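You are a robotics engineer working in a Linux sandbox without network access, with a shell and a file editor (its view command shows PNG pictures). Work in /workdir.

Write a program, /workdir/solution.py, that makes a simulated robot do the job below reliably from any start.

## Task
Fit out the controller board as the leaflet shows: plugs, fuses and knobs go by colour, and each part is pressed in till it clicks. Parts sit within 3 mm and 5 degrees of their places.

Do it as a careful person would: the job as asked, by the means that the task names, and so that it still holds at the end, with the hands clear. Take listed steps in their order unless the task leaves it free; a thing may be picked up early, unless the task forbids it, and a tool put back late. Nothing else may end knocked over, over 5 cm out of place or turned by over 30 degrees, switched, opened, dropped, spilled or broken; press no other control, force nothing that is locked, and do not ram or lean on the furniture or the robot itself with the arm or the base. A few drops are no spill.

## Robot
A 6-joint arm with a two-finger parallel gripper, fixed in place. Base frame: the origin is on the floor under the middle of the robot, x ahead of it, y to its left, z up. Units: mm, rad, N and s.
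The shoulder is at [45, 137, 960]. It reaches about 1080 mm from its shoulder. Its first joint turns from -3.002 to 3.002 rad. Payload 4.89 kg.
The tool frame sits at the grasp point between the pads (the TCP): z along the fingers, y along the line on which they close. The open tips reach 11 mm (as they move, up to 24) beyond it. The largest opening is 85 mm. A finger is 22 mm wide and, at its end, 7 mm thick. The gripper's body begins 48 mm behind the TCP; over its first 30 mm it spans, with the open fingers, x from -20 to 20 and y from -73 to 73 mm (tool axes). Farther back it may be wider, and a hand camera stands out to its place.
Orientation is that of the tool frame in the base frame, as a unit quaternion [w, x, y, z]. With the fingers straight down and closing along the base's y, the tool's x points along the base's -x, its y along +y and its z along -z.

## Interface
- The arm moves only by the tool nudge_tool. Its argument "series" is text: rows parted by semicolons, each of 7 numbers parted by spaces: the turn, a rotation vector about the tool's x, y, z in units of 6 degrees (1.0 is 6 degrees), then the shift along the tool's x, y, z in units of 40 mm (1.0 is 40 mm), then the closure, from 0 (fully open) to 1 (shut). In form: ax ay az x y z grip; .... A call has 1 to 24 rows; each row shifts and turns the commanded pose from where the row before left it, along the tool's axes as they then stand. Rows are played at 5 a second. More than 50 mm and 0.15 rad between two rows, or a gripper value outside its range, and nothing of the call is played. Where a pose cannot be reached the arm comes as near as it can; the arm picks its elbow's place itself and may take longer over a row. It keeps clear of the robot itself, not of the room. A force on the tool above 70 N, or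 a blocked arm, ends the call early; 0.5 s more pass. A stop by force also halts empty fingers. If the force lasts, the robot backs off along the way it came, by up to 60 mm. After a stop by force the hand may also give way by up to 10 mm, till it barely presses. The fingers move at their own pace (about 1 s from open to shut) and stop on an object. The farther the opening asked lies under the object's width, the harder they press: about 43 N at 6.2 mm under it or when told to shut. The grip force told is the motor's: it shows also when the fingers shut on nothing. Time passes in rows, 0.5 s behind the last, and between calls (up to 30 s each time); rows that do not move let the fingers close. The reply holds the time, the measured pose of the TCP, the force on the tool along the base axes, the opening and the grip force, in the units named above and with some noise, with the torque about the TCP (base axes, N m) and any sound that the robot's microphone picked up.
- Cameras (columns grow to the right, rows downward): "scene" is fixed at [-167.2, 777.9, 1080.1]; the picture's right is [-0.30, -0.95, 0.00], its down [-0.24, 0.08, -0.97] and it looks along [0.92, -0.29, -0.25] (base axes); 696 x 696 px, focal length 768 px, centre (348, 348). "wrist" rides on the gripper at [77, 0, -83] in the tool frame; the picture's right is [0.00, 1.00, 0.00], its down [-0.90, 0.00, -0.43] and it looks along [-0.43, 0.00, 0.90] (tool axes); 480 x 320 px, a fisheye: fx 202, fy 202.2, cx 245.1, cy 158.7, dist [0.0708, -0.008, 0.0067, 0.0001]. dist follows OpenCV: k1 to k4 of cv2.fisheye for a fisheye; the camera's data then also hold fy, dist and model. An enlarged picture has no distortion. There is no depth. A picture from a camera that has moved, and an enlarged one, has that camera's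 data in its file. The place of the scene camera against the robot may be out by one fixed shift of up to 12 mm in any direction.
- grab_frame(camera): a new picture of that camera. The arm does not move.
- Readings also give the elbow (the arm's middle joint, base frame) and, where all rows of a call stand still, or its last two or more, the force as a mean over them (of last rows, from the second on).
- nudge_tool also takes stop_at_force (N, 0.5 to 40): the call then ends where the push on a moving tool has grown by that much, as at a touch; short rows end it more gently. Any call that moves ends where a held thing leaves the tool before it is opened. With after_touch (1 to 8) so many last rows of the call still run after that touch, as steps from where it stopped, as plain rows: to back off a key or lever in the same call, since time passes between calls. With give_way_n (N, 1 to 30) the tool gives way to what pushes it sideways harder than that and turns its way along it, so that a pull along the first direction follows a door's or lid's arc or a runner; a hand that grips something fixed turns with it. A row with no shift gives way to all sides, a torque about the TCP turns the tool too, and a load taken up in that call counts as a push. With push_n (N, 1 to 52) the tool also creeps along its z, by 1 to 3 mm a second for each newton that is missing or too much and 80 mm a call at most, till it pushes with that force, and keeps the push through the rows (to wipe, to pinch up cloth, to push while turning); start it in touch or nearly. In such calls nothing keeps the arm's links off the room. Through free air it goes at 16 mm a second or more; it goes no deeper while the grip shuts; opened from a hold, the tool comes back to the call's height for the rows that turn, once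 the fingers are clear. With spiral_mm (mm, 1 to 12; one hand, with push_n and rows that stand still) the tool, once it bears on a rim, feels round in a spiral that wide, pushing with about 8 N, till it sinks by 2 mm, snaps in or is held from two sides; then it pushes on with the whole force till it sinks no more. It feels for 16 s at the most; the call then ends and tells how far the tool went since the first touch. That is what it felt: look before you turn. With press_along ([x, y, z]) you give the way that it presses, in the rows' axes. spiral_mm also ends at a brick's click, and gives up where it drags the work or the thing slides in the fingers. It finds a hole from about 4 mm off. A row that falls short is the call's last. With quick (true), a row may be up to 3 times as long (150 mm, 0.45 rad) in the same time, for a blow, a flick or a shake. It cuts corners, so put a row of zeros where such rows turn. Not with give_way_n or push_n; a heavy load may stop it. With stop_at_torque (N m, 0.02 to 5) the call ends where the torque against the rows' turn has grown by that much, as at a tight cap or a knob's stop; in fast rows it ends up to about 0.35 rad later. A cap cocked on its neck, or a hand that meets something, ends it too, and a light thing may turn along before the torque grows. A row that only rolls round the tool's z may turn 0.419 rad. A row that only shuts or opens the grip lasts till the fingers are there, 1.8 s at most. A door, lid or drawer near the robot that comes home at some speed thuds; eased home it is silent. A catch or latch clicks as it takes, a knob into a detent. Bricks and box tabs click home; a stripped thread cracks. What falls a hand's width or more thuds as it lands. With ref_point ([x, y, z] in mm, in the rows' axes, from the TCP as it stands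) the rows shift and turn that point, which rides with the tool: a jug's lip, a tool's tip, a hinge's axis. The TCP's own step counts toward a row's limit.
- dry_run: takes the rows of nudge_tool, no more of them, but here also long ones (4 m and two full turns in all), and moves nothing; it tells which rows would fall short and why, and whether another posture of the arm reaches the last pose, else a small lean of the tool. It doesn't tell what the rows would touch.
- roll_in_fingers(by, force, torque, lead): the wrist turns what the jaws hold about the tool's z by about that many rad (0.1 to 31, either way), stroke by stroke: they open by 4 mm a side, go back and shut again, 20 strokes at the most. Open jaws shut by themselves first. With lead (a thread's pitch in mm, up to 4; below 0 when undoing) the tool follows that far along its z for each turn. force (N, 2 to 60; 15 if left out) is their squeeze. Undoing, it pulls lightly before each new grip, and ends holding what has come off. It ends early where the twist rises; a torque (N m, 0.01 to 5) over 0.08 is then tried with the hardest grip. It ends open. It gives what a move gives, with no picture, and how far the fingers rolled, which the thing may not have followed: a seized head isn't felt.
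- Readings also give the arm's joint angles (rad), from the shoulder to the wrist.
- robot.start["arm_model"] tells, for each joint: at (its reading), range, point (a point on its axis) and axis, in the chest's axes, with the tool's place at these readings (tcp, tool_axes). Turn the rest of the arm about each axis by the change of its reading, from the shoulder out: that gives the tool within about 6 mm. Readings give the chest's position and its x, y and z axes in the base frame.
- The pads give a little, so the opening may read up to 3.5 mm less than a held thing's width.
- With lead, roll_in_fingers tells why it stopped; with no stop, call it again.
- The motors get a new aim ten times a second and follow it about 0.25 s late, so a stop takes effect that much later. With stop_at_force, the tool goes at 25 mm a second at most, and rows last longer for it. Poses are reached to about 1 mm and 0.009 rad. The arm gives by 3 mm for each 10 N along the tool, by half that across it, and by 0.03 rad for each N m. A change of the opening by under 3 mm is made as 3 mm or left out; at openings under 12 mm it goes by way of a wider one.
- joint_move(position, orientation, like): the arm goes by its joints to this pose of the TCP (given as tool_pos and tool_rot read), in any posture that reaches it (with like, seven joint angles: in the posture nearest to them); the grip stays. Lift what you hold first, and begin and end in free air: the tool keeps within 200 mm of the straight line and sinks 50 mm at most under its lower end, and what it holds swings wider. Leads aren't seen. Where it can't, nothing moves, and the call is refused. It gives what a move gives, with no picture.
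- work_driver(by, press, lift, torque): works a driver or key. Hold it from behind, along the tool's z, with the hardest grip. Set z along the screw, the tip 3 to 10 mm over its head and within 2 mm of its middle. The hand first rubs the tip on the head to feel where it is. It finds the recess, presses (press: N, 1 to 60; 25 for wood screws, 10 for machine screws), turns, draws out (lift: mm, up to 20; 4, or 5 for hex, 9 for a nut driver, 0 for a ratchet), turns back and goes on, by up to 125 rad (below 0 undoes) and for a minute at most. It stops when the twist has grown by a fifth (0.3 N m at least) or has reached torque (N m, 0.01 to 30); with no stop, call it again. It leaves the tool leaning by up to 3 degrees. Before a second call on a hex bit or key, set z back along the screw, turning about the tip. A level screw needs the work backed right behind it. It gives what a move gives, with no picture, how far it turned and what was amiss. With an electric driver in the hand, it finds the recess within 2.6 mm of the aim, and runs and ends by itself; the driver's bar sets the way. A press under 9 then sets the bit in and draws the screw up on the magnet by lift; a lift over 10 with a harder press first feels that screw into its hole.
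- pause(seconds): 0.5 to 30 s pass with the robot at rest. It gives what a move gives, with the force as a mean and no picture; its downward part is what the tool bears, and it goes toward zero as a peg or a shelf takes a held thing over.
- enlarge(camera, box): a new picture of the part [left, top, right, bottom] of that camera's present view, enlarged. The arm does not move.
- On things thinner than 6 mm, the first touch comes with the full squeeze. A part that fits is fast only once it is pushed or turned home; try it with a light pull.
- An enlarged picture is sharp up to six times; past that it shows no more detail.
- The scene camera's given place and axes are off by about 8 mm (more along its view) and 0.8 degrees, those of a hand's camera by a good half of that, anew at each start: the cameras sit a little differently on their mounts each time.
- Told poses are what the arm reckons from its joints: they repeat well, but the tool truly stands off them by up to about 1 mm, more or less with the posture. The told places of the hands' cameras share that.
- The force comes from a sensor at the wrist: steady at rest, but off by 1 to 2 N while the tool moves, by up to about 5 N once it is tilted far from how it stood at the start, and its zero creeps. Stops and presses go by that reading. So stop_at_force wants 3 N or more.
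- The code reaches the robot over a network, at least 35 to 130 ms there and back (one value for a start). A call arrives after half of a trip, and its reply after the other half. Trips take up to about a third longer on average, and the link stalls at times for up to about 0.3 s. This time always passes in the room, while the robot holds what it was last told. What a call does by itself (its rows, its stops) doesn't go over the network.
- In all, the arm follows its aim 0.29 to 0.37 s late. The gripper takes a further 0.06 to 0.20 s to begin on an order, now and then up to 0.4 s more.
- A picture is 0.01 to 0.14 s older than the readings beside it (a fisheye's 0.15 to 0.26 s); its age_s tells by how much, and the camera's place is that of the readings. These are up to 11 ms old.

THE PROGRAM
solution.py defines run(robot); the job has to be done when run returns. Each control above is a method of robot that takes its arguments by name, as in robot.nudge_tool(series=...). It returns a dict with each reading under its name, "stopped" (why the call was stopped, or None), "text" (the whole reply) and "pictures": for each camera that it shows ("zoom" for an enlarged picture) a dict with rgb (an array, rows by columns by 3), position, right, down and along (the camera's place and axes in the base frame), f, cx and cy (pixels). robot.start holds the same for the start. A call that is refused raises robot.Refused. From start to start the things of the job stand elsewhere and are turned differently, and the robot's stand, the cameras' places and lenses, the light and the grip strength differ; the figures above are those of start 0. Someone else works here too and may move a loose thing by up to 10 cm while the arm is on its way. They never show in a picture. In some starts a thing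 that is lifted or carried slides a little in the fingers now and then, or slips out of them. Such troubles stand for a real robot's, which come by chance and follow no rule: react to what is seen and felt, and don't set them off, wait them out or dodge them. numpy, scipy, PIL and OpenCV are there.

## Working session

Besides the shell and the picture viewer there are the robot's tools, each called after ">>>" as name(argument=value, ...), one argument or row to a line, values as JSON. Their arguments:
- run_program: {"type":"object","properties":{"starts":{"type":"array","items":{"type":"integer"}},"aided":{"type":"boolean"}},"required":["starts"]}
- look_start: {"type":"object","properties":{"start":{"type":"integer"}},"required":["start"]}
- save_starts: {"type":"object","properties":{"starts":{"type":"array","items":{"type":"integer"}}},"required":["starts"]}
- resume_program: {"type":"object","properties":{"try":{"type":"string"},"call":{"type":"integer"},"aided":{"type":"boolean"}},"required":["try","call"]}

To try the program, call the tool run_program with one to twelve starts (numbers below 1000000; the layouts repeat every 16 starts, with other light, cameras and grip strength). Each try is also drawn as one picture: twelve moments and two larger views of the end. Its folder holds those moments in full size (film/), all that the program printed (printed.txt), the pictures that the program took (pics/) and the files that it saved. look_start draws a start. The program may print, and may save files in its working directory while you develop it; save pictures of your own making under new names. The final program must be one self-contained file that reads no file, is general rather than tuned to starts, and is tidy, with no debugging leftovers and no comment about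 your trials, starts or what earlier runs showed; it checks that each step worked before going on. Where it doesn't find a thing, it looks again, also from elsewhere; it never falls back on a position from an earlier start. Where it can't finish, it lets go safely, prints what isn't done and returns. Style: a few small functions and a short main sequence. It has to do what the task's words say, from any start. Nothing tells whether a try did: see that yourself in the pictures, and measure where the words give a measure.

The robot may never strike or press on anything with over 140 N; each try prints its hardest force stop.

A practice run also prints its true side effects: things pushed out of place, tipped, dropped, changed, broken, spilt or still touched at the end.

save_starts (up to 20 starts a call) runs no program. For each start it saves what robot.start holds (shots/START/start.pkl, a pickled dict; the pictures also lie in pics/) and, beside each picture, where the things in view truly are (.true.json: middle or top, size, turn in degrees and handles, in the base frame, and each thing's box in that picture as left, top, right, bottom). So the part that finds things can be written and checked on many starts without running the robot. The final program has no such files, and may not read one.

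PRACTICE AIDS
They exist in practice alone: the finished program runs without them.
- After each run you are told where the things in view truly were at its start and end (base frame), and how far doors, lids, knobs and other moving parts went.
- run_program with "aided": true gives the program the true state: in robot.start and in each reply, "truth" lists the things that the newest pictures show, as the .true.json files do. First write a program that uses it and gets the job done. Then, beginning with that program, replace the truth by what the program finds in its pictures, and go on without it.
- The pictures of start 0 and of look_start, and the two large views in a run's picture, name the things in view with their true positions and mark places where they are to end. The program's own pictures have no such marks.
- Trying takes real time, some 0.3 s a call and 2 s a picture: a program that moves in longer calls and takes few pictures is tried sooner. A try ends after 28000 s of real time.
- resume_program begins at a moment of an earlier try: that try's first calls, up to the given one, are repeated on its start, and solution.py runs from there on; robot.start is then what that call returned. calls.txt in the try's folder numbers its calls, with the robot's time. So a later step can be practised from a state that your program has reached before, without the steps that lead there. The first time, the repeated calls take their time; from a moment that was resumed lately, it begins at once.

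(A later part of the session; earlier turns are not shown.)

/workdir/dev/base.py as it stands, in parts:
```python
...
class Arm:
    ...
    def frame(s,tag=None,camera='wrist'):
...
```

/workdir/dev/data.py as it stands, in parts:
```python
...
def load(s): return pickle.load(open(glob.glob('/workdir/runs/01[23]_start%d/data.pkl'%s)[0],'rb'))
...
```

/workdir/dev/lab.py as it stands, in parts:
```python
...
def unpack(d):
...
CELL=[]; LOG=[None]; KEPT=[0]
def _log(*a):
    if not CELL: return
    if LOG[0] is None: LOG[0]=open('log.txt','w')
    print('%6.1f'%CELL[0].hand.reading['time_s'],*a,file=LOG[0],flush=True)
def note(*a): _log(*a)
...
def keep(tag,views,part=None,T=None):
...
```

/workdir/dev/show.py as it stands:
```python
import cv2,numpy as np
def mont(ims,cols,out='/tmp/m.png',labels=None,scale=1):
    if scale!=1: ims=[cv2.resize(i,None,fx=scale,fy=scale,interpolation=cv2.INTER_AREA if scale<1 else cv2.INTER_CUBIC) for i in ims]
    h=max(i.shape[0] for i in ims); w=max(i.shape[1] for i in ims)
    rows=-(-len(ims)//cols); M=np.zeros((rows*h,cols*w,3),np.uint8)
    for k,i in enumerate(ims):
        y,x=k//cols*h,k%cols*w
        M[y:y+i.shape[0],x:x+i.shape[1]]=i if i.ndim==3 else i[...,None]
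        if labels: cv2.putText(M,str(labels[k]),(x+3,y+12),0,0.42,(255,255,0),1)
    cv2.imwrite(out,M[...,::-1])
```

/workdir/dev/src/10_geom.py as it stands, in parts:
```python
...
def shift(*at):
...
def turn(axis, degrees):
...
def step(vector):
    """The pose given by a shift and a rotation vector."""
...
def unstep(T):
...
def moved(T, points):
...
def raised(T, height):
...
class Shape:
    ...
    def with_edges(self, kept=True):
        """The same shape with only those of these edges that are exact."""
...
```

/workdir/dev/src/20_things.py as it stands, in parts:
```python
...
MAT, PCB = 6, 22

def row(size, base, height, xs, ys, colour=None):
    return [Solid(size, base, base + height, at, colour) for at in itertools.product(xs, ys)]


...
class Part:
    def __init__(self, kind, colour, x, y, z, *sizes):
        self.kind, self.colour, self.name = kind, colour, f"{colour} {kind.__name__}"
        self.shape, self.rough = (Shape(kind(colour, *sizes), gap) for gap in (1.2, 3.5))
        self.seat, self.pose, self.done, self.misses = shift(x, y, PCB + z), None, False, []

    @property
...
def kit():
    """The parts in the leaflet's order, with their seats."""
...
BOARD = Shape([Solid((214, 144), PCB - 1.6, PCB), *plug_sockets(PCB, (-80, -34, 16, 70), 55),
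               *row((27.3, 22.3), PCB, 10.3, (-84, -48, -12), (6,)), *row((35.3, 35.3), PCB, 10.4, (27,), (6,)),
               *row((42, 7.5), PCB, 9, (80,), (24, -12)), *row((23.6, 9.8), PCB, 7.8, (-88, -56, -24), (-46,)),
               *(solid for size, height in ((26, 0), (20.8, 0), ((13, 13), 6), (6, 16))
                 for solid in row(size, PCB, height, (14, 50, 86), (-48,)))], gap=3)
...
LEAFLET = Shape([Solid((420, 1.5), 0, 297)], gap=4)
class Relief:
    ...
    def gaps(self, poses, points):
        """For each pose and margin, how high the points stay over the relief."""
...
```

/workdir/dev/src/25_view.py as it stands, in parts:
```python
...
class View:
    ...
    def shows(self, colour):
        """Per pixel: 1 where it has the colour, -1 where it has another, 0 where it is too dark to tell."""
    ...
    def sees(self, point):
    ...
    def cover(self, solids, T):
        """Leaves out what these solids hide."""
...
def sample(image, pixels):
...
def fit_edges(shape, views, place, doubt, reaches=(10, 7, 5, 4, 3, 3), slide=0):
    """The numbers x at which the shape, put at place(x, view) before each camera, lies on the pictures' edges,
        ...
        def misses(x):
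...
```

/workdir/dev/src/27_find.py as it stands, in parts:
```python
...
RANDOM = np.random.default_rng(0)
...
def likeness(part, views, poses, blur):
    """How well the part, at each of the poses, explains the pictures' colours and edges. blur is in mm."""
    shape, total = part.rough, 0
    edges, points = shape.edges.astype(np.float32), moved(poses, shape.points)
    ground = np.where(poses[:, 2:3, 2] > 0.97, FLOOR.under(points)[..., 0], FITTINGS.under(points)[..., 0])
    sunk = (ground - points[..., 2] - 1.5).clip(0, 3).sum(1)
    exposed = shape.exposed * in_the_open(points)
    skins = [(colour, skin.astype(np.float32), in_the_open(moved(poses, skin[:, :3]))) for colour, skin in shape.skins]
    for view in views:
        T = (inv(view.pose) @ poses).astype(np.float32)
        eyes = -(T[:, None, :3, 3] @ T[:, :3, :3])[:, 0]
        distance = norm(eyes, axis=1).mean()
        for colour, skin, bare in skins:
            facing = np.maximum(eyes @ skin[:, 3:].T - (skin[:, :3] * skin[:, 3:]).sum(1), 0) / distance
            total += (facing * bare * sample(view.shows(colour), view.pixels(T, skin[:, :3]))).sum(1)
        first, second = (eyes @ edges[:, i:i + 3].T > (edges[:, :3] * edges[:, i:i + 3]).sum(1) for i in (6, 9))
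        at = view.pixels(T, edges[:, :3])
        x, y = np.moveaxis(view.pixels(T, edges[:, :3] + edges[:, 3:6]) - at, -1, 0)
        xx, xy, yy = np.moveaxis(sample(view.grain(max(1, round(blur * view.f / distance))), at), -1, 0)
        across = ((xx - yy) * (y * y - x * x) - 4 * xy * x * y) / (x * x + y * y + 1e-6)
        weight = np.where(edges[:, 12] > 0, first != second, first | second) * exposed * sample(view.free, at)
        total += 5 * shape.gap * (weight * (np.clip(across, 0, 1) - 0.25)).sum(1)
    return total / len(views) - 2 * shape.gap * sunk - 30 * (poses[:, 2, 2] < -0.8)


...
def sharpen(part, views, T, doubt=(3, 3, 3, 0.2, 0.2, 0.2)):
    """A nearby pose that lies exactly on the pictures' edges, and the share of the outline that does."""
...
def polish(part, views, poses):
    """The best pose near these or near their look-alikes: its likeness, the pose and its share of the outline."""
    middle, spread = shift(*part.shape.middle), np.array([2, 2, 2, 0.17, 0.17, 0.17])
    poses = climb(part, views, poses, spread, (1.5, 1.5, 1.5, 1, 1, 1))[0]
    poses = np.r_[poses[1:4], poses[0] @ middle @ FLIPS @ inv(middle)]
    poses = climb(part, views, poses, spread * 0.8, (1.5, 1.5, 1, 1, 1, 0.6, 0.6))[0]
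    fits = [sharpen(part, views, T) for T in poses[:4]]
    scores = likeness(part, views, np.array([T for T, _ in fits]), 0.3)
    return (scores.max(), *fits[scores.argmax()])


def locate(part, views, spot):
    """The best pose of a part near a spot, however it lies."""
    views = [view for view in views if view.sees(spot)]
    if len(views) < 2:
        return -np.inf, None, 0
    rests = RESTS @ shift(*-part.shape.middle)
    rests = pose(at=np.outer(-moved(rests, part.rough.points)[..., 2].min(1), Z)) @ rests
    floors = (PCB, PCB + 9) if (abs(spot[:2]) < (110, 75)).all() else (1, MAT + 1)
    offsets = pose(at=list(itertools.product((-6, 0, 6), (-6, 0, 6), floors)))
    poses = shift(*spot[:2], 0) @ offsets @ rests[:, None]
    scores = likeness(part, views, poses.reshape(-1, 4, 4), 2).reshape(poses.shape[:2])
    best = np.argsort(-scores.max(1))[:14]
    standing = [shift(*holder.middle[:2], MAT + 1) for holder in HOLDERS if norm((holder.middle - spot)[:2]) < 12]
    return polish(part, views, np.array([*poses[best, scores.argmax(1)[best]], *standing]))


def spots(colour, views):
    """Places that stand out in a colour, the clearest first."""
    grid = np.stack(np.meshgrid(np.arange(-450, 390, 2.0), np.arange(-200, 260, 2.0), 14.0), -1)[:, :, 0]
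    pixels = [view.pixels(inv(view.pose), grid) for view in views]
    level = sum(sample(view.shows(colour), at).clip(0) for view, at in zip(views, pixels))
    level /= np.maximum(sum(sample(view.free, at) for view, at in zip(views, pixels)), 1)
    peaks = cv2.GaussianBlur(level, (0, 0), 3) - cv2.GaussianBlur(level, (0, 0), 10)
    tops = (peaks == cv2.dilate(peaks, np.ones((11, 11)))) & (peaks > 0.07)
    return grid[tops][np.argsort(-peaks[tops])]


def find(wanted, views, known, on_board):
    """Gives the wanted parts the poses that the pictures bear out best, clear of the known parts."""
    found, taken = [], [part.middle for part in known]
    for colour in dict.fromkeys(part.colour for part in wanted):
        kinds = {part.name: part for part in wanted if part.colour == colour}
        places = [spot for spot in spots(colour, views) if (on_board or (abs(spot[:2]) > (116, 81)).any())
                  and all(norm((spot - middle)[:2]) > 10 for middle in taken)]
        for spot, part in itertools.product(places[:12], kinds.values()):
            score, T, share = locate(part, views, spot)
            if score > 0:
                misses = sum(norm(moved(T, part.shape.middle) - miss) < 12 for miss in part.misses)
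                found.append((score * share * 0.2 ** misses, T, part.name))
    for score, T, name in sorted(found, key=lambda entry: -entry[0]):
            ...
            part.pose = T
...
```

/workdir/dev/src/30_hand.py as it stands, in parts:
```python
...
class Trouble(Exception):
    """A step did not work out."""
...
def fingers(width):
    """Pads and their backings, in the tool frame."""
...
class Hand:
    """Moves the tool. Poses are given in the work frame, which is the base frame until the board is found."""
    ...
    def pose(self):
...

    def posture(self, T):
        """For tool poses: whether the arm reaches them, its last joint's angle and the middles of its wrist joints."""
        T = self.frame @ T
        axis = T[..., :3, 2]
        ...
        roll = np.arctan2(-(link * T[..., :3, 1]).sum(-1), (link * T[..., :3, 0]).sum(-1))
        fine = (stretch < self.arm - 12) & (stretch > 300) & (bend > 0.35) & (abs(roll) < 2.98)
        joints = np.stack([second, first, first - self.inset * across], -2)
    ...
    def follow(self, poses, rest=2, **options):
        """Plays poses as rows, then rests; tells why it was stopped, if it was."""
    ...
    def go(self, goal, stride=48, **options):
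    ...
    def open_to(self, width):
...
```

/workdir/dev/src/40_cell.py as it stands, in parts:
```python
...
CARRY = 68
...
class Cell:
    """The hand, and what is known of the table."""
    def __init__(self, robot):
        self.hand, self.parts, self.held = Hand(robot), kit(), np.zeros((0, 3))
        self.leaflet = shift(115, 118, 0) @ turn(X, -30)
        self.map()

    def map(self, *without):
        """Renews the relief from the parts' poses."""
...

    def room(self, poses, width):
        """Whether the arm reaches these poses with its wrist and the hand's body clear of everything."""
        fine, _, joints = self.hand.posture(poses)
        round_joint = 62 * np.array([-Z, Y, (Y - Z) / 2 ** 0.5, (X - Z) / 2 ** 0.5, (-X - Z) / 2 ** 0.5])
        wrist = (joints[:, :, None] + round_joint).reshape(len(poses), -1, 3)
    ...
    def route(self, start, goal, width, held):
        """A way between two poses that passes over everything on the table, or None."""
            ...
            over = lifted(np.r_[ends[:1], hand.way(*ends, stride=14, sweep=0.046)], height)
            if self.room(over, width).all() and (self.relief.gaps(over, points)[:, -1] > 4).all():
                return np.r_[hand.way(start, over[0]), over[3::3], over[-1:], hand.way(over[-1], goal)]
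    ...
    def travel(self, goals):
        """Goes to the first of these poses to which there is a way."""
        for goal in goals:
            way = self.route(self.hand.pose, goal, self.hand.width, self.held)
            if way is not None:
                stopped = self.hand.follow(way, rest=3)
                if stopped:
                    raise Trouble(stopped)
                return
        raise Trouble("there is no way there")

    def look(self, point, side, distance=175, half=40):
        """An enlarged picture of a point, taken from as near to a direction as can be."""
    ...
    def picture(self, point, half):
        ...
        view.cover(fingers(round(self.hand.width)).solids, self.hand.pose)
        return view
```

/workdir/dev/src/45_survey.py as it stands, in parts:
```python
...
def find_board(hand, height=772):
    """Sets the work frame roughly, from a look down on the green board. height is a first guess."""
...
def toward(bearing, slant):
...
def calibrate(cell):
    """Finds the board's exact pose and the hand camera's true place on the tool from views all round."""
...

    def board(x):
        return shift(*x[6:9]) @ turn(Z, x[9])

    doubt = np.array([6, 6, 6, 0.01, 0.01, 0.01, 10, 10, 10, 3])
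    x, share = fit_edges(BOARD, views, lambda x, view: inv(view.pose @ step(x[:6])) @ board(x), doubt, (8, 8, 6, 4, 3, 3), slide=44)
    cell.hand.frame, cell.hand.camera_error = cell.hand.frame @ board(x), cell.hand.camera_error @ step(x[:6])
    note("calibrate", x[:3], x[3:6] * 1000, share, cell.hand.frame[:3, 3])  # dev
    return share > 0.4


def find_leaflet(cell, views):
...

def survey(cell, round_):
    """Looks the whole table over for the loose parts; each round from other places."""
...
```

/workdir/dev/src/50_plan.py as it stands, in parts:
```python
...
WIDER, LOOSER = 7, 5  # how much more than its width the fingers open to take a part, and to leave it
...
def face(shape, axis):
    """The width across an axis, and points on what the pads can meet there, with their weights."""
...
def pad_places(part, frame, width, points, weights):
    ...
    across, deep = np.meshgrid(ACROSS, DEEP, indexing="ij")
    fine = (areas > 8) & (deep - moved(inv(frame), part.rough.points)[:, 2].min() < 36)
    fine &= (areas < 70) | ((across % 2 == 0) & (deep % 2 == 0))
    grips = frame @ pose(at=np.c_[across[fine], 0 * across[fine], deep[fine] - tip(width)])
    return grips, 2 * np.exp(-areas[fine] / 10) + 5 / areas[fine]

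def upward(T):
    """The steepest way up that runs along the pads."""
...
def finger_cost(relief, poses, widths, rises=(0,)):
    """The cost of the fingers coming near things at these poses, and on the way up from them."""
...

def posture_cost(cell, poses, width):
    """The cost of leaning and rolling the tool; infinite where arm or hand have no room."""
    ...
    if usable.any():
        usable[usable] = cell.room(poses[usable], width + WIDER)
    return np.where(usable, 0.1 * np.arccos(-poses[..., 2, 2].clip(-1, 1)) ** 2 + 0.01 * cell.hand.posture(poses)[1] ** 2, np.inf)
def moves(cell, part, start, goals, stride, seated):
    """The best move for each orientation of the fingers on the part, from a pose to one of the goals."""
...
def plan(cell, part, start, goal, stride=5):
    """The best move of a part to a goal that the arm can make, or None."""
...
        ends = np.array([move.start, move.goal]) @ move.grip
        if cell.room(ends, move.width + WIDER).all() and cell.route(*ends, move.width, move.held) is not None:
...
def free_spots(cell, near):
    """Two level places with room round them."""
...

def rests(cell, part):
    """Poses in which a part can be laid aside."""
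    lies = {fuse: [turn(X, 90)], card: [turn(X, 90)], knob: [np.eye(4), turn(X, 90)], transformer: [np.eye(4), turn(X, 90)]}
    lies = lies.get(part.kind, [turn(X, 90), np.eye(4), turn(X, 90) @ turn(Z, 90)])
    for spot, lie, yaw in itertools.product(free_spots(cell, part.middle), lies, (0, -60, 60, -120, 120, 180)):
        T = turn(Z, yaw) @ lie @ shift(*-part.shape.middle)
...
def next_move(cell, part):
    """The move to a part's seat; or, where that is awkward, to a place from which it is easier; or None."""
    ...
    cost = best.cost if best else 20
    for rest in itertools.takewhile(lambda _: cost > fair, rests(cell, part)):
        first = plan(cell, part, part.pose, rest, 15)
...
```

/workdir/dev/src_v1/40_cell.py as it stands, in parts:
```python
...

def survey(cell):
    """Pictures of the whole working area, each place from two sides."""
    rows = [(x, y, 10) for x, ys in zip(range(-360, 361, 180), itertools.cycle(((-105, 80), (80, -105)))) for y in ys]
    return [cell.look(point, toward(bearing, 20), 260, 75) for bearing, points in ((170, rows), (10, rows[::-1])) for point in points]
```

```bash
cd /workdir/dev; cat > rp.py <<'E'
exec(open('data.py').read())
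class Fake:
    def __init__(s,n): s.start=pickle.load(open('/workdir/shots/%d/start.pkl'%(n%16),'rb'))
def state(run,n):
    d=glob.glob('/workdir/runs/'+run)[0]; k=pickle.load(open(d+'/k%03d.pkl'%n,'rb')); cell=Cell(Fake(int(d.split('start')[1])))
    cell.hand.frame=k['frame']; cell.leaflet=k['leaflet']
    for p,T,dn in zip(cell.parts,k['poses'],k['done']): p.pose,p.done=T,dn
    return cell,(cell.parts[k['part']] if k['part'] is not None else None),k
def overlap(m):
    ax=abs(m.grip[:3,1]).argmax(); w,P,W=face(m.part.shape,ax); Q=moved(inv(m.grip),P); ins=np.minimum(11-abs(Q[:,0]),tip(w)-Q[:,2])
    return 'xyz'[ax],[int(W[ins>t].sum()) for t in (0,1,2,3)]
if __name__=='__main__':
  for run,n in (('017_start16',21),('017_start3',20),('017_start4',23),('017_start5',32)):
    cell,p,k=state(run,n); m=next_move(cell,p); a=m.start@m.grip
    print(run,p.name,round(m.cost,2),m.fits,a[:3,3],a[:3,2],a[:3,1],overlap(m),'low',moved(a,fingers(m.width).points)[:,2].min(),p.pose[2,:3],p.middle)
E
export OMP_NUM_THREADS=1; python3 rp.py; S=380 C=200 python3 kv.py 017_start16 21 20; cp /tmp/m.png /tmp/a.png;  S=380 C=130 python3 kv.py 017_start5 31 32 33 34 33r 35; 
```

```text
017_start16 purple card 0.17 False [171.81  13.99  33.94] [-0. -0. -1.] [ 0.06 -1.    0.  ] ('x', [88, 40, 0, 0]) low 11.802825543041386 [-0.  1. -0.] [171.78  13.93  12.89]
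017_start3 purple card 0.13 False [150.07 -85.84  32.77] [-0. -0. -1.] [-0.7   0.71  0.  ] ('x', [88, 80, 36, 0]) low 10.668297778533436 [ 0.  1. -0.] [148.58 -87.29  12.73]
017_start4 purple card 0.31 False [301.54  50.69  32.71] [-0.   -0.01 -1.  ] [-1.   -0.02  0.  ] ('x', [36, 32, 14, 0]) low 10.51471542881556 [ 0.    1.   -0.01] [301.27  63.54  12.57]
017_start5 yellow fuse 0.57 False [-333.48 -100.18   29.48] [ 0.38 -0.01 -0.92] [0.28 0.96 0.1 ] ('x', [36, 26, 11, 0]) low 1.7807536468362173 [-0.1   0.92 -0.37] [-325.54 -100.01    6.89]
```

View /tmp/a.png

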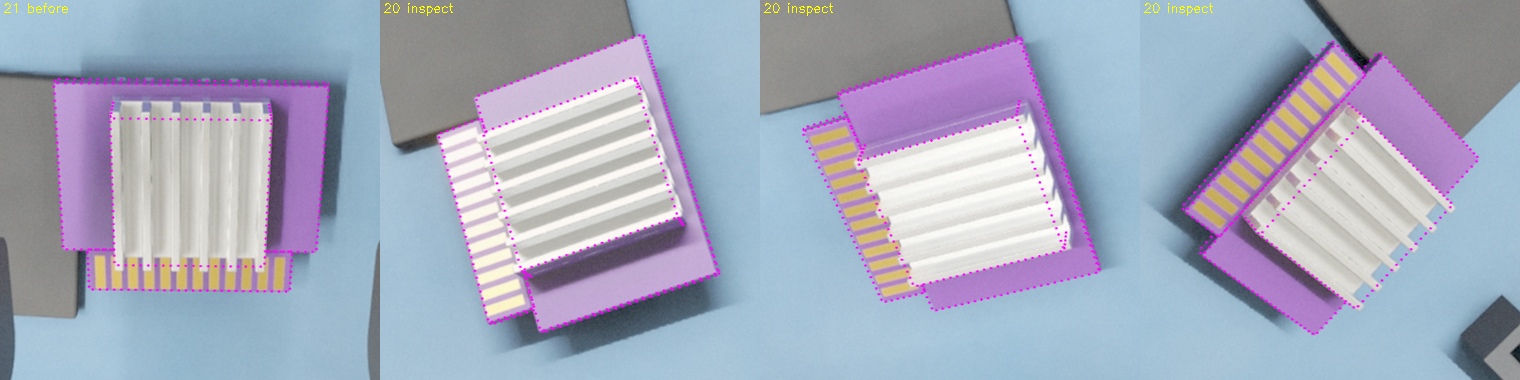

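View /tmp/m.png

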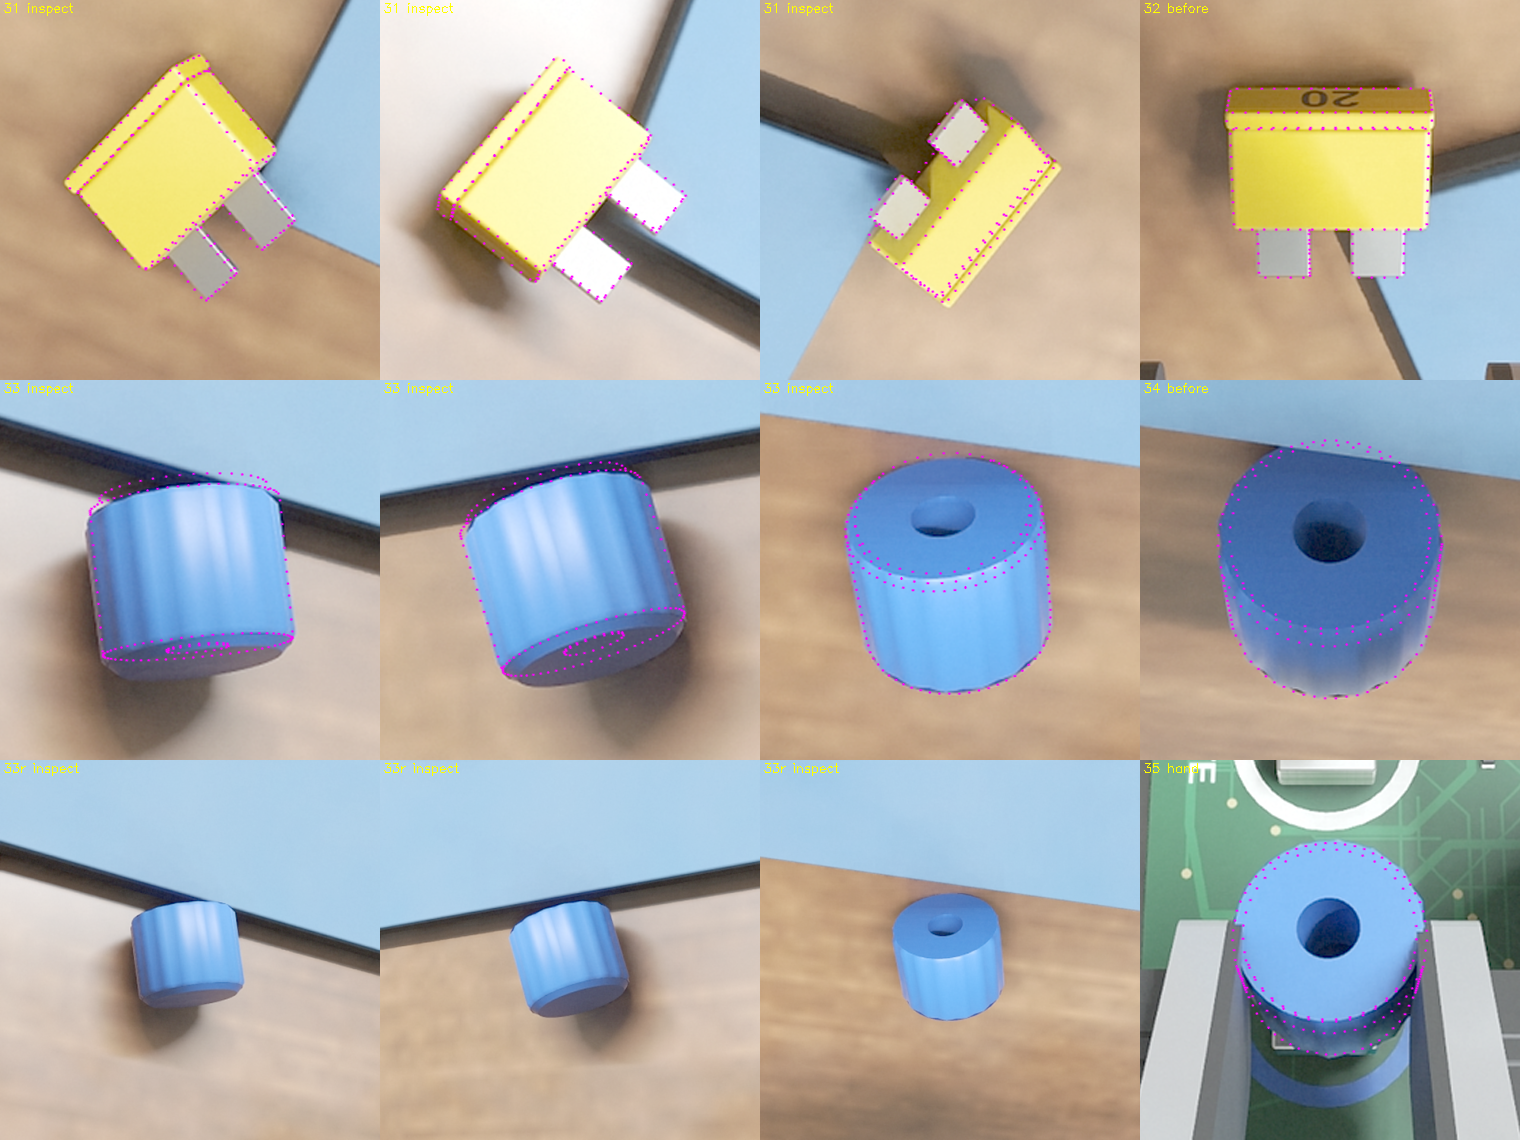

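```bash
cd /workdir/dev; grep -h "calibrate" ../runs/017*/log.txt; grep -A14 "inspect grey plug" ../runs/017_start23/log.txt | cut -c1-130; grep -h " board [0-9]" ../runs/017_start23/log.txt; grep -B4 -m1 "no way" ../runs/017_start33/log.txt | cut -c1-130; ls ../runs/017_start33/k*.pkl | tail -1;  ls -l --time-style=full-iso ../runs/017_start5/ | awk '{print $7,$9}' | sed -n '2,8p;36,46p'; cat t_close.py t_find.py; export OMP_NUM_THREADS=1; python3 - <<'E'
exec(open('rp.py').read().split("if __name")[0])
n=len(glob.glob('/workdir/runs/017_start33/k*.pkl')); cell,p,k=state('017_start33',n); print(cell.hand.posture(k['hand'])[:2])
E
```

```text
  32.9 calibrate [ 1.14  1.29 -7.47] [-2.48  2.43 -8.27] 0.82728946 [685.38 516.42 750.19]
  31.7 calibrate [ 1.9   3.52 -7.39] [-2.68  9.85 -3.  ] 0.86736625 [579.73 410.59 750.78]
  30.5 calibrate [ 4.2  -1.77 -3.34] [19.61 -4.01 -5.78] 0.5216477 [720.88 411.79 749.34]
  33.7 calibrate [-1.73  1.58 -2.83] [-0.26 -3.59  2.59] 0.87153286 [721.3  409.24 751.32]
  32.4 calibrate [-1.59  1.47 -9.23] [ 3.38 -3.57 -6.5 ] 0.84389365 [650.86 551.47 750.49]
  31.6 calibrate [ 3.36 -0.5  -2.84] [-0.27 -6.51 -1.08] 0.86724114 [544.28 445.28 750.47]
  30.4 calibrate [ 1.63  1.04 -1.1 ] [-6.94 -6.58 -2.61] 0.86533076 [650.59 480.76 750.37]
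  30.6 calibrate [ 0.42 -3.35 -1.09] [-3.86 -4.41  6.11] 0.85604316 [580.09 552.49 750.3 ]
  46.2 inspect grey plug [-148.   62.   18.] 771 0.49 [ 0.52 -0.32  1.33 -0.06 -0.02  3.14]
  46.2       keep 1 inspect
  50.7       . 1  [-164.66   84.25   97.36] F [ 1.85  0.98 -0.6 ] w 38.4  
  54.8       . 17  [-148.85   59.25   72.26] F [ 0.57 -0.    0.6 ] w 38.4  
  54.8 before 0.61 [0.42 1.45 0.44]
  54.8       keep 2 before
  56.8       . 6 {'stop_at_force': 6} [-148.06   61.29   57.76] F [ 0.85 -0.29  0.6 ] w 38.4  
  59.2       . 8 {'stop_at_force': 5} [-147.92   61.01   44.46] F [ 1.06 -0.22  0.6 ] w 38.4  
  60.7       . 1  [-147.92   61.01   44.66] F [ 1.06 -0.08  0.9 ] w 31.6  
  60.7 gripped 31.6 [ 0.16  0.13  0.34 -0.   -0.    0.01]
  62.2       . 3  [-147.85   61.08   60.96] F [ 0.42 -0.   -0.7 ] w 31.6  
  62.2 move grey plug 0.05 True 31 [ 0.  0. -1.] 37.0
  65.2       . 11  [70.24 53.41 72.56] F [ 0.78 -0.22  0.4 ] w 31.6  
  65.2 in hand 0.64 [ 0.6   0.02 -0.47  0.06 -0.35 -0.1 ]
  65.2       keep 3 hand
  65.2 board 0.88 [ 0.43  1.42 -0.45]
 132.0 board 0.32 [ 0.49  0.84 -0.08]
 220.6 board 0.57 [-0.53  1.62  0.11]
 294.8 board 0.49 [ 0.69  0.76 -0.29]
 370.8 board 0.53 [ 0.04  0.74 -0.21]
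 437.4 board 0.33 [-0.04 -0.16 -0.21]
 287.8       . 1  [-13.12 -15.1   62.51] F [-4.59 -1.35  1.7 ] w 26.3  
 289.2       . 4  [-12.42 -14.39  90.11] F [-1.62 -1.49  0.  ] w 26.6  
 289.2       keep 21 left
 291.2       . 1  [-12.42 -14.39  90.11] F [-1.7  -1.56  0.2 ] w 84.7  
 291.2 TROUBLE purple card Trouble('there is no way there')
../runs/017_start33/k021.pkl
00:00:00.000000000 calls.txt
01:59:15.871944240 film
00:00:00.000000000 film.png
01:47:01.070609996 k001.pkl
01:47:11.239767929 k002.pkl
01:47:25.870020464 k003.pkl
01:47:25.887456206 k004.pkl
01:56:28.007881091 k032.pkl
01:56:54.005763766 k033.pkl
01:57:00.990251871 k034.pkl
01:57:13.140613682 k035.pkl
01:57:13.168216862 k036.pkl
01:58:34.090085271 k037.pkl
01:58:44.960692027 k038.pkl
01:58:44.947942936 log.txt
01:58:44.938955451 pics
01:46:14.733744513 printed.txt
01:46:14.427309064 solution.py
exec(open('t_find.py').read().split('def go')[0])
out={}
for s in STARTS[int(sys.argv[1])::2]:
    D=load(s); line=[]; t=time.time()
    for i in range(16):
        p=K[IDX[i]]; V=[unpack(d) for k,d in enumerate(D['close'][i]) if str(k) in sys.argv[2]]
        sc,T,q=locate(p,V,moved(R[s,i][0],p.shape.middle)+RANDOM.normal(size=3)*2); out[s,i]=(T,q,sc)
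        d,a=diff(p,T,R[s,i][0]); ref=likeness(p,V,R[s,i][0][None],.3)[0]
        line.append('%.2f'%q+('[%s d%.1f a%d %d ref %d]'%(p.name,d,a,sc,ref) if d>.6 or a>3 else ''))
    print(s,'%.0fs'%(time.time()-t),' '.join(line),flush=True)
pickle.dump(out,open('close%s.pkl'%sys.argv[1],'wb'))
__name__='x'; exec(open('ref.py').read())
R={**pickle.load(open('ref0.pkl','rb')),**pickle.load(open('ref1.pkl','rb'))}
def diff(p,A,B):
    d=norm(moved(A,p.shape.middle)-moved(B,p.shape.middle))
    if p.kind is knob: return d,np.degrees(np.arccos(np.clip(A[:3,2]@B[:3,2],-1,1)))
    return d,min(np.degrees(norm(unstep(inv(A)@B@turn(Z,a))[3:])) for a in range(0,360,90 if p.kind is transformer else 180))
def go(s):
    D=load(s); V=[unpack(d) for d in D['survey']]
    for v in V: v.cover(LEAFLET.solids,shift(115,118,0)@turn(X,-30))
    P=kit(); t=time.time(); found=find(P,V,[]); line=[]
    for k,p in enumerate(P):
        if p.pose is None: line.append('[%s none]'%p.name); continue
        c=[(diff(p,p.pose,R[s,i][0]),i) for i in range(16) if K[IDX[i]].name==p.name]; (d,a),i=min(c)
        line.append('%d/%.2f'%p.score+('[%s %d d%.1f a%d q%.2f]'%(p.name,i,d,a,R[s,i][1]) if d>1.5 or a>8 else ''))
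    print(s,len(found),'%.0fs'%(time.time()-t),' '.join(line),flush=True)
    return [p.pose for p in P]
if sys.argv[0].endswith('t_find.py'):
    out={s:go(s) for s in STARTS[int(sys.argv[1])::2]}; pickle.dump(out,open('found%s.pkl'%sys.argv[1],'wb'))
(np.False_, np.float64(2.983566750140996))
```

```bash
cd /workdir/dev; cp -r src src_v2; python3 - <<'E'
def sub(p,*pairs):
    s=open(p).read()
    for a,b in pairs:
        assert s.count(a)==1,(p,a,s.count(a)); s=s.replace(a,b)
    open(p,'w').write(s)
sub('src/20_things.py',('''        self.seat, self.pose, self.done, self.misses = shift(x, y, PCB + z), None, False, []
''','''        self.seat, self.pose, self.done, self.misses, self.mishaps = shift(x, y, PCB + z), None, False, [], 0
        # The turns after which it fits as before, and those after which it only looks as before.
        self.spins = turn(Z, np.arange(0, 360, 30 if kind is knob else 180))
        self.looks = turn(Z, np.arange(0, 360, 90)) if kind is transformer else self.spins
        # How far it slides in by itself (the height left, at most), and a push that makes it click.
        self.entry, self.force = {knob: (5.5, 24), transformer: (2.3, 34)}.get(kind, (11, 24))
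'''),('''def row(size''','''def on_board(points):
    return (abs(points[..., :2]) < (114, 79)).all(-1)


def row(size'''))
sub('src/27_find.py',('''    fits = [sharpen(part, views, T) for T in poses[:4]]
''','''    alike = abs(np.einsum("aij,bij->abj", poses[:, :3, :3], poses[:, :3, :3]) + (0, 0, 1)) > (0.95 * (part.kind is not knob), 0, 1.95)
    fits = [sharpen(part, views, T) for T in poses[~np.tril(alike.all(-1), -1).any(1)][:4]]
'''),('if (abs(spot[:2]) < (110, 75)).all() else','if on_board(spot) else'),
('''def spots(colour, views):
    """Places that stand out in a colour, the clearest first."""
    grid = np.stack(np.meshgrid(np.arange(-450, 390, 2.0), np.arange(-200, 260, 2.0), 14.0), -1)[:, :, 0]
    pixels = [view.pixels(inv(view.pose), grid) for view in views]
    level = sum(sample(view.shows(colour), at).clip(0) for view, at in zip(views, pixels))
    level /= np.maximum(sum(sample(view.free, at) for view, at in zip(views, pixels)), 1)
''','''def tint(colour, views, grid):
    """The share of the views in which points show a colour."""
    pixels = [view.pixels(inv(view.pose), grid) for view in views]
    level = sum(sample(view.shows(colour), at).clip(0) for view, at in zip(views, pixels))
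    return level / np.maximum(sum(sample(view.free, at) for view, at in zip(views, pixels)), 1)


def spots(colour, views, bare):
    """Places that stand out in a colour, the clearest first. What the views of the bare board show does not count."""
    grid = np.stack(np.meshgrid(np.arange(-450, 390, 2.0), np.arange(-200, 260, 2.0), 14.0), -1)[:, :, 0]
    grid[on_board(grid), 2] = PCB + 9
    level = (tint(colour, views, grid) - on_board(grid) * tint(colour, bare, grid)).clip(0)
'''),
('def find(wanted, views, known, on_board):','def find(wanted, views, known, bare):'),
('''        places = [spot for spot in spots(colour, views) if (on_board or (abs(spot[:2]) > (116, 81)).any())
                  and all(norm((spot - middle)[:2]) > 10 for middle in taken)]
''','''        places = [spot for spot in spots(colour, views, bare) if all(norm((spot - middle)[:2]) > 10 for middle in taken)]
'''),
('''            if score > 0:
                misses''','''            if score > 0 and on_board(spot):
                score -= max(0, likeness(part, [view for view in bare if view.sees(spot)], T[None], 0.3)[0])
            if score > 0:
                misses'''),
('    return total / len(views) -','    return total / max(len(views), 1) -'))
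sub('src/30_hand.py',('''    def posture(self, T):
        """For tool poses: whether the arm reaches them, its last joint's angle and the middles of its wrist joints."""''',
'''    def posture(self, T, spare=True):
        """For tool poses: whether the arm reaches them, its last joint's angle and the middles of its wrist joints.
        With spare, some room is left for corrections."""'''),
('(stretch < self.arm - 12) & (stretch > 300) & (bend > 0.35) & (abs(roll) < 2.98)','(stretch < self.arm - 5 - 8 * spare) & (stretch > 300) & (bend > 0.28 + 0.07 * spare) & (abs(roll) < 2.995 - 0.05 * spare)'))
sub('src/40_cell.py',('''        self.hand, self.parts, self.held = Hand(robot), kit(), np.zeros((0, 3))
        self.leaflet = shift(115, 118, 0) @ turn(X, -30)
''','''        self.hand, self.parts, self.move = Hand(robot), kit(), None  # move: the one under way, if a part is held
        self.leaflet, self.bare, self.surveys = shift(115, 118, 0) @ turn(X, -30), None, 0
'''),('def room(self, poses, width):','def room(self, poses, width, spare=True):'),('self.hand.posture(poses)\n        round','self.hand.posture(poses, spare)\n        round'),
('if self.room(over, width).all() and (self.relief.gaps(over, points)[:, -1] > 4).all():','if self.room(over[1:], width, False).all() and (self.relief.gaps(over[1:], points)[:, -1] > 4).all():'),
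('''        """Goes to the first of these poses to which there is a way."""
        for goal in goals:
            way = self.route(self.hand.pose, goal, self.hand.width, self.held)
            if way is not None:
                stopped = self.hand.follow(way, rest=3)
                if stopped:
                    raise Trouble(stopped)
                return
''','''        """Goes to the first of these poses to which there is a way, and tells which it was."""
        for index, goal in enumerate(goals):
            way = self.route(self.hand.pose, goal, self.hand.width, self.move.held if self.move else np.zeros((0, 3)))
            if way is not None:
                stopped = self.hand.follow(way, rest=3)
                if stopped:
                    raise Trouble(stopped)
                return index
'''),('''        return view
''','''        return view

    def cover_fitted(self, views):
        for view, part in itertools.product(views, self.parts):
            if part.done:
                view.cover(part.shape.solids, part.seat)
'''))
sub('src/45_survey.py',('''
    def board(x):''','''    cell.cover_fitted(views)

    def board(x):'''),
('''    x, share = fit_edges(BOARD, views, lambda x, view: inv(view.pose @ step(x[:6])) @ board(x), doubt, (8, 8, 6, 4, 3, 3), slide=44)
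    cell.hand.frame, cell.hand.camera_error = cell.hand.frame @ board(x), cell.hand.camera_error @ step(x[:6])
    note("calibrate", x[:3], x[3:6] * 1000, share, cell.hand.frame[:3, 3])  # dev
    return share > 0.4
''','''    for slide in (44, 30, 0):
        x, share = fit_edges(BOARD, views, lambda x, view: inv(view.pose @ step(x[:6])) @ board(x), doubt, (8, 8, 6, 4, 3, 3), slide)
        cell.hand.frame, cell.hand.camera_error = cell.hand.frame @ board(x), cell.hand.camera_error @ step(x[:6])
        for view in views:
            view.pose = inv(board(x)) @ view.pose @ step(x[:6])
        note("calibrate", x[:3], x[3:6] * 1000, share, cell.hand.frame[:3, 3])  # dev
    return share > 0.65
'''))
s=open('src/45_survey.py').read()
s=s[:s.index('def survey(')]+'''def survey(cell):
    """Looks the whole table over, each time from other places, for the loose parts that are not where they were."""
    rows = [[(x, y, 10) for x in np.arange(first, last, 116) + 29 * (cell.surveys % 3)] for y, first, last in
            ((-115, -390, 380), (0, -322, 380), (105, -390, 380), (195, -360, -100))]
    side = toward(130 * cell.surveys, 12 * (cell.surveys > 0))
    cell.surveys += 1
    views = [cell.look(point, side, 260, 85) for i, points in enumerate(rows) for point in points[::(-1) ** i]]
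    keep("survey", views)  # dev
    if cell.bare is None:
        cell.bare = views
        find_leaflet(cell, views)
    for view in views:
        view.cover(LEAFLET.solids, cell.leaflet)
    cell.cover_fitted(views)
    for part in cell.parts:
        if part.pose is not None and not part.done and not still_there(part, views):
            part.pose = None
    find([part for part in cell.parts if part.pose is None], views, [part for part in cell.parts if part.pose is not None], cell.bare)
    cell.map()


def still_there(part, views):
    views = [view for view in views if view.sees(part.middle)]
    note("still", part.name, len(views), len(views) and sharpen(part, views, part.pose)[1], likeness(part, views, part.pose[None], 1)[0])  # dev
    return len(views) > 0 and likeness(part, views, part.pose[None], 1)[0] > 100 and sharpen(part, views, part.pose)[1] > 0.35


def inspect(cell, part):
    """Looks at a part from close by for its exact pose; tells whether it is there."""
    spot = part.middle
    foot = np.degrees(np.arctan2(-part.pose[1, 2], -part.pose[0, 2])) if part.pose[2, 2] < 0.9 else 180
    foot += 35 * part.mishaps
    views = [cell.look(spot, toward(foot + bearing, slant)) for bearing, slant in ((120, 30), (240, 30), (0, 45))]
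    score, T, share = locate(part, views, spot)
    note("inspect", part.name, spot.round(), round(max(score, -999)), round(share, 2), T is not None and unstep(inv(part.pose) @ T))  # dev
    keep("inspect", views, part, T)  # dev
    if score < 150 or share < 0.35:
        part.pose = None
        part.misses.append(spot)
        return False
    part.pose = max(T @ part.looks, key=lambda T: (T * part.pose)[:3, :3].sum())
    return True
'''
open('src/45_survey.py','w').write(s)
sub('src/50_plan.py',('''    fine = (areas > 8) & (deep''','''    bite = cv2.distanceTransform((areas > 1).astype(np.uint8), cv2.DIST_L2, 5) + np.where(areas > 1, 0, -9)
    fine = (areas > 8) & (bite > 2.5) & (deep'''),
('2 * np.exp(-areas[fine] / 10) + 5 / areas[fine]','2 * np.exp(-areas[fine] / 10) + 5 / areas[fine] + 10 * np.exp(-bite[fine])'),
('''def posture_cost(cell, poses, width):''','''def posture_cost(cell, poses, width, spare=True):'''),('cell.room(poses[usable], width + WIDER)','cell.room(poses[usable], width + WIDER, spare)'),
('''    goals = raised(goal, 1) @ turn(Z, np.arange(0, 360, 30 if part.kind is knob else 180))
    for move in sorted(moves(cell, part, start, goals, stride, goal is part.seat), key=lambda move: move.cost)[:20]:
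''','''    options = moves(cell, part, start, raised(goal, 1) @ part.spins, stride, goal is part.seat)
    for move in sorted(options, key=lambda move: move.cost + RANDOM.uniform(0, 0.25 * part.mishaps))[:20]:
'''),
('''def rests(cell, part):
    """Poses in which a part can be laid aside."""
''','''def rests(cell, part, near, *more):
    """Poses in which a part can be laid aside: the ways in which it lies firmly, and more."""
'''),('itertools.product(free_spots(cell, part.middle), lies, (0,','itertools.product(free_spots(cell, near), [*lies, *more], (0,'),('rests(cell, part)):','rests(cell, part, part.middle)):'))
open('src/50_plan.py','a').write('''

def open_goals(cell, move, goals):
    """Those of the goals at which a held part can be left, the easiest first."""
    poses = goals @ move.grip
    costs = posture_cost(cell, poses, move.width, False)
    for i in np.flatnonzero(np.isfinite(costs)):
        costs[i] += finger_cost(cell.relief, raised(poses[i], 2)[None], (move.width, move.width + LOOSER))[0]
    return goals[np.argsort(costs)[:np.isfinite(costs).sum()]]
''')
E
cat > src/60_act.py <<'E'
# ---------------------------------------------------------------- taking, fitting and leaving

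HOVER = 17
SLIDES = step(np.array([(x, 0, z, 0, angle, 0) for x in np.arange(-12, 13, 2) for z in np.arange(-12, 15, 2)
                        for angle in np.arange(-0.6, 0.61, 0.15)]))


def take(cell, move):
    """Grips a part and lifts it."""
    hand, part = cell.hand, move.part
    hand.open_to(move.width + WIDER)
    up = upward(move.start @ move.grip)
    cell.travel([shift(*28 * up) @ move.start @ move.grip])
    view = cell.picture(part.middle, 45)
    seen, share = sharpen(part, [view], move.start, (0.7, 0.7, 0.7, 0.02, 0.02, 0.02))
    note("before", round(share, 2), moved(seen, part.shape.middle) - part.middle)  # dev
    keep("before", [view], part, seen)  # dev
    if share < 0.3:
        raise Trouble("the part has moved")
    goal = seen @ move.grip
    hand.go(shift(*12 * up) @ goal, stride=5, stop_at_force=6) or hand.go(raised(goal, -0.5), stride=2.5, stop_at_force=5)
    if norm(hand.pose[:3, 3] - goal[:3, 3]) > 2.5:
        raise Trouble("something is in the fingers' way")
    hand.open_to(0)
    note("gripped", hand.width, unstep(inv(goal) @ hand.pose))  # dev
    if not -3.5 < hand.width - move.width < 1.5:
        raise Trouble("the grip missed")
    move.grip = move.grip @ step(unstep(inv(goal) @ hand.pose) * (1, 0, 1, 0, 1, 0))
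    cell.move, part.pose = move, None
    stopped = hand.go(shift(*16 * up) @ hand.pose, stride=6, rest=0)
    if stopped:
        raise Trouble(stopped)


def see_grip(cell):
    """Corrects the grip by a picture of the held part. Gives the picture, and how far the part has slid."""
    hand, move = cell.hand, cell.move
    part, expected = move.part, hand.pose @ inv(move.grip)
    middle = moved(expected, part.shape.middle)
    view = cell.picture(middle - 8 * Z, 55)
    pivot = pose(hand.pose[:3, :3], middle)
    slid = pivot @ SLIDES @ inv(pivot) @ expected
    scores = likeness(part, [view], slid, 1) - 8 * norm(SLIDES[:, :3, 3], axis=1)
    across = abs(move.grip[:3, 1]).round()
    doubt = np.where(np.r_[1 - across, across], (1, 1, 1, 0.05, 0.05, 0.05), (0.7, 0.7, 0.7, 0.02, 0.02, 0.02))
    fits = [sharpen(part, [view], T, doubt) for T in (expected, *slid[np.argsort(-scores)[:4]])]
    seen, share = max(fits, key=lambda fit: fit[1] + 0.1 * (fit is fits[0]))
    note("in hand", [round(float(fit[1]), 2) for fit in fits], unstep(inv(expected) @ seen) * (1, 1, 1, 57, 57, 57))  # dev
    keep("hand", [view], part, seen)  # dev
    if share < 0.35 or not -3.5 < hand.width - move.width < 1.5:
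        raise Trouble("the part does not sit in the fingers as it should")
    move.grip = inv(seen) @ hand.pose
    view.cover(part.shape.solids, seen)
    return view, norm(moved(seen, part.rough.points) - moved(expected, part.rough.points), axis=1).max()


def see_seat(cell, view):
    """Where the board round the held part's seat shows against where it was thought to be; the frame follows half way."""
    cell.cover_fitted([view])
    near = BOARD.with_edges(norm(BOARD.points - cell.move.part.seat[:3, 3], axis=1) < 48)
    x, share = fit_edges(near, [view], lambda x, view: inv(view.pose) @ shift(*x), np.array([1.2, 1.2, 0.4]), slide=20)
    note("board", round(share, 2), x)  # dev
    keep("board", [view], None, shift(*x))  # dev
    if share < 0.35:
        cell.astray = True
        raise Trouble("the board is not where it was")
    cell.hand.frame = cell.hand.frame @ shift(*x[:2] / 2, 0)
    return shift(*x[:2] / 2, x[2])


def hover(cell, goals):
    """Brings the held part over the first of the goals that the arm can get to."""
    move = cell.move
    move.goal = goals[cell.travel(raised(goal, HOVER) @ move.grip for goal in goals)]


def press_in(cell, seat, force):
    """Lowers the held part until it bears, and presses it if it has found its way in; tells whether it clicked home."""
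    hand, move = cell.hand, cell.move
    goal, clicks = seat @ move.grip, hand.clicks
    hand.follow([*hand.way(hand.pose, raised(goal, 13), stride=2), *hand.way(raised(goal, 13), raised(goal, -3), stride=1.2)], stop_at_force=4)
    note("touch", hand.pose[:3, 3] - goal[:3, 3])  # dev
    if hand.pose[2, 3] - goal[2, 3] < move.part.entry and hand.width > 3:
        hand.go(raised(hand.pose, goal[2, 3] - hand.pose[2, 3] - 0.55 * force), stride=1.6, stop_at_force=force)
        note("pressed", hand.pose[:3, 3] - goal[:3, 3], hand.clicks - clicks)  # dev
    return hand.clicks > clicks and hand.pose[2, 3] - goal[2, 3] < 6


def insert(cell):
    """Fits the held part into its socket, trying again a little to each side where it does not go in."""
    hand, move = cell.hand, cell.move
    part = move.part
    hover(cell, [move.goal])
    for attempt, aside in enumerate(((0, 0), (0, 0), (1.4, 0), (-1.4, 0), (0, 1.4), (0, -1.4))):
        view, slid = see_grip(cell)
        if slid > 3:
            hover(cell, open_goals(cell, move, raised(part.seat, 1) @ part.spins))
            view, slid = see_grip(cell)
        seat = see_seat(cell, view) @ raised(move.goal, -1)
        sight = view.pose[:2, 3] - seat[:2, 3]
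        offset = turn(Z, np.degrees(np.arctan2(sight[1], sight[0])))[:3, :2] @ aside
        if press_in(cell, shift(*offset) @ seat, min(part.force + 3 * attempt, 40)):
            part.pose, part.done = part.seat, True
            return let_go(cell)
        if hand.go(raised(seat, HOVER + 1) @ move.grip, stride=5) or hand.width < 3:
            raise Trouble("the part was lost over its socket")
        if part.kind is transformer:  # its pins cannot be seen from above, and fit only one way round
            move.grip = turn(Z, 90) @ move.grip
            hover(cell, open_goals(cell, move, raised(part.seat, 1) @ part.spins))
    raise Trouble("the part does not go in")


def set_down(cell, goals):
    """Leaves the held part on the table."""
    hand, move = cell.hand, cell.move
    hover(cell, goals)
    hand.go(raised(move.goal, 5) @ move.grip, stride=3, stop_at_force=4) or hand.go(raised(move.goal, -4) @ move.grip, stride=1.5, stop_at_force=3)
    move.part.pose = hand.pose @ inv(move.grip)
    let_go(cell)


def let_go(cell):
    """Opens the fingers a little and draws them out upward."""
    hand = cell.hand
    if hand.closure == 1:
        hand.open_to(max(hand.width, cell.move.width if cell.move else 0) + LOOSER)
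    cell.move = None
    lowest = moved(hand.pose, fingers(round(hand.width)).points)[:, 2].min()
    if lowest < CARRY:
        hand.go(shift(*min(CARRY - lowest, 30) * upward(hand.pose)) @ hand.pose, stride=8, rest=0)
    cell.map()


def recover(cell):
    """Frees the hand after trouble: a part that it still holds is laid aside."""
    move = cell.move
    if move and cell.hand.width > 3:
        places = rests(cell, move.part, cell.hand.pose[:3, 3], pose(move.start[:3, :3]))
        goals = np.concatenate([raised(place, 1) @ move.part.looks for place in places])
        try:
            return set_down(cell, [*open_goals(cell, move, goals)[:12], move.start])
        except Trouble as trouble:
            note("TROUBLE aside", trouble)  # dev
            cell.hand.go(raised(cell.hand.pose, -100), stride=4, stop_at_force=4)
    let_go(cell)
E
cat > src/90_run.py <<'E'
# ---------------------------------------------------------------- the job

def neighbours(cell, part):
    """The loose parts round a part, the nearest first."""
    loose = [other for other in cell.parts if other is not part and other.pose is not None and not other.done]
    return sorted((other for other in loose if norm(other.middle - part.middle) < 70), key=lambda other: norm(other.middle - part.middle))


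def advance(cell, part):
    """Takes the next step with a part: finds it, fits it, or makes that easier."""
    if cell.astray:
        orient(cell)
    if part.pose is None or not inspect(cell, part):
        return survey(cell)
    move = next_move(cell, part)
    note("move", part.name, move and (round(move.cost, 2), move.fits, move.width, move.goal[:3, 3].round(), [round(np.degrees(np.arccos(-(T @ move.grip)[2, 2]))) for T in (move.start, move.goal)], round((move.goal @ move.grip)[2, 0], 1)))  # dev
    if move is None:
        raise Trouble("no grip reaches the part")
    take(cell, move)
    if move.fits:
        insert(cell)
    else:
        set_down(cell, [move.goal])


def fit(cell, part):
    for _ in range(14):
        try:
            advance(cell, part)
        except Trouble as trouble:
            note("TROUBLE", part.name, trouble)  # dev
            part.mishaps += 1
            recover(cell)
        if part.done:
            return


def orient(cell):
    find_board(cell.hand)
    cell.astray = not (calibrate(cell) or calibrate(cell))


def run(robot):
    cell = Cell(robot)
    CELL.append(cell)  # dev
    for part in cell.parts:
        fit(cell, part)
    print("Not done:", [part.name for part in cell.parts if not part.done])
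    print(cell.hand.reading["time_s"], time.process_time(), [part.mishaps for part in cell.parts], cell.surveys)  # dev
E
sed -i 's/self.leaflet, self.bare, self.surveys = shift(115, 118, 0) @ turn(X, -30), None, 0/self.leaflet, self.bare, self.surveys, self.astray = shift(115, 118, 0) @ turn(X, -30), None, 0, True/' src/40_cell.py
sed -i "s/'%6.1f'%CELL\[0\].hand.reading\['time_s'\],\*a/'%6.1f'%CELL[0].hand.reading['time_s'],*a/" lab.py
export OMP_NUM_THREADS=1 OPENBLAS_NUM_THREADS=1; python3 rp.py; python3 - <<'E'
exec(open('rp.py').read().split("if __name")[0])
cell,p,k=state('017_start5',33); V=[unpack(d) for d in k['views']]
for i in range(6): sc,T,q=locate(p,V,p.middle); print(round(sc),q,T[:3,2])
E
```

```text
017_start16 purple card 0.5 False [172.17   7.99  31.45] [-0. -0. -1.] [-1.   -0.06  0.  ] ('z', [88, 80, 72, 64]) low 8.832836597063896 [-0.  1. -0.] [171.78  13.93  12.89]
017_start3 purple card 0.27 False [150.06 -85.84  30.77] [-0. -0. -1.] [-0.7   0.71  0.  ] ('x', [88, 80, 72, 64]) low 8.668316913759043 [ 0.  1. -0.] [148.58 -87.29  12.73]
017_start4 purple card 0.44 False [301.53  50.68  30.71] [-0.   -0.01 -1.  ] [-1.   -0.02  0.  ] ('x', [36, 32, 28, 24]) low 8.514772651747453 [ 0.    1.   -0.01] [301.27  63.54  12.57]
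017_start5 yellow fuse 1.14 False [-331.33 -100.79   29.3 ] [ 0.38 -0.01 -0.92] [0.28 0.96 0.1 ] ('x', [33, 20, 18, 8]) low 1.5987224757486018 [-0.1   0.92 -0.37] [-325.54 -100.01    6.89]
554 0.75982255 [ 0.27 -0.96 -0.01]
564 0.75523007 [ 0.27 -0.96 -0.01]
571 0.7535278 [ 0.27 -0.96 -0.02]
566 0.7601973 [ 0.27 -0.96 -0.01]
569 0.75033194 [ 0.26 -0.96 -0.01]
568 0.75888914 [ 0.26 -0.96 -0.01]
```

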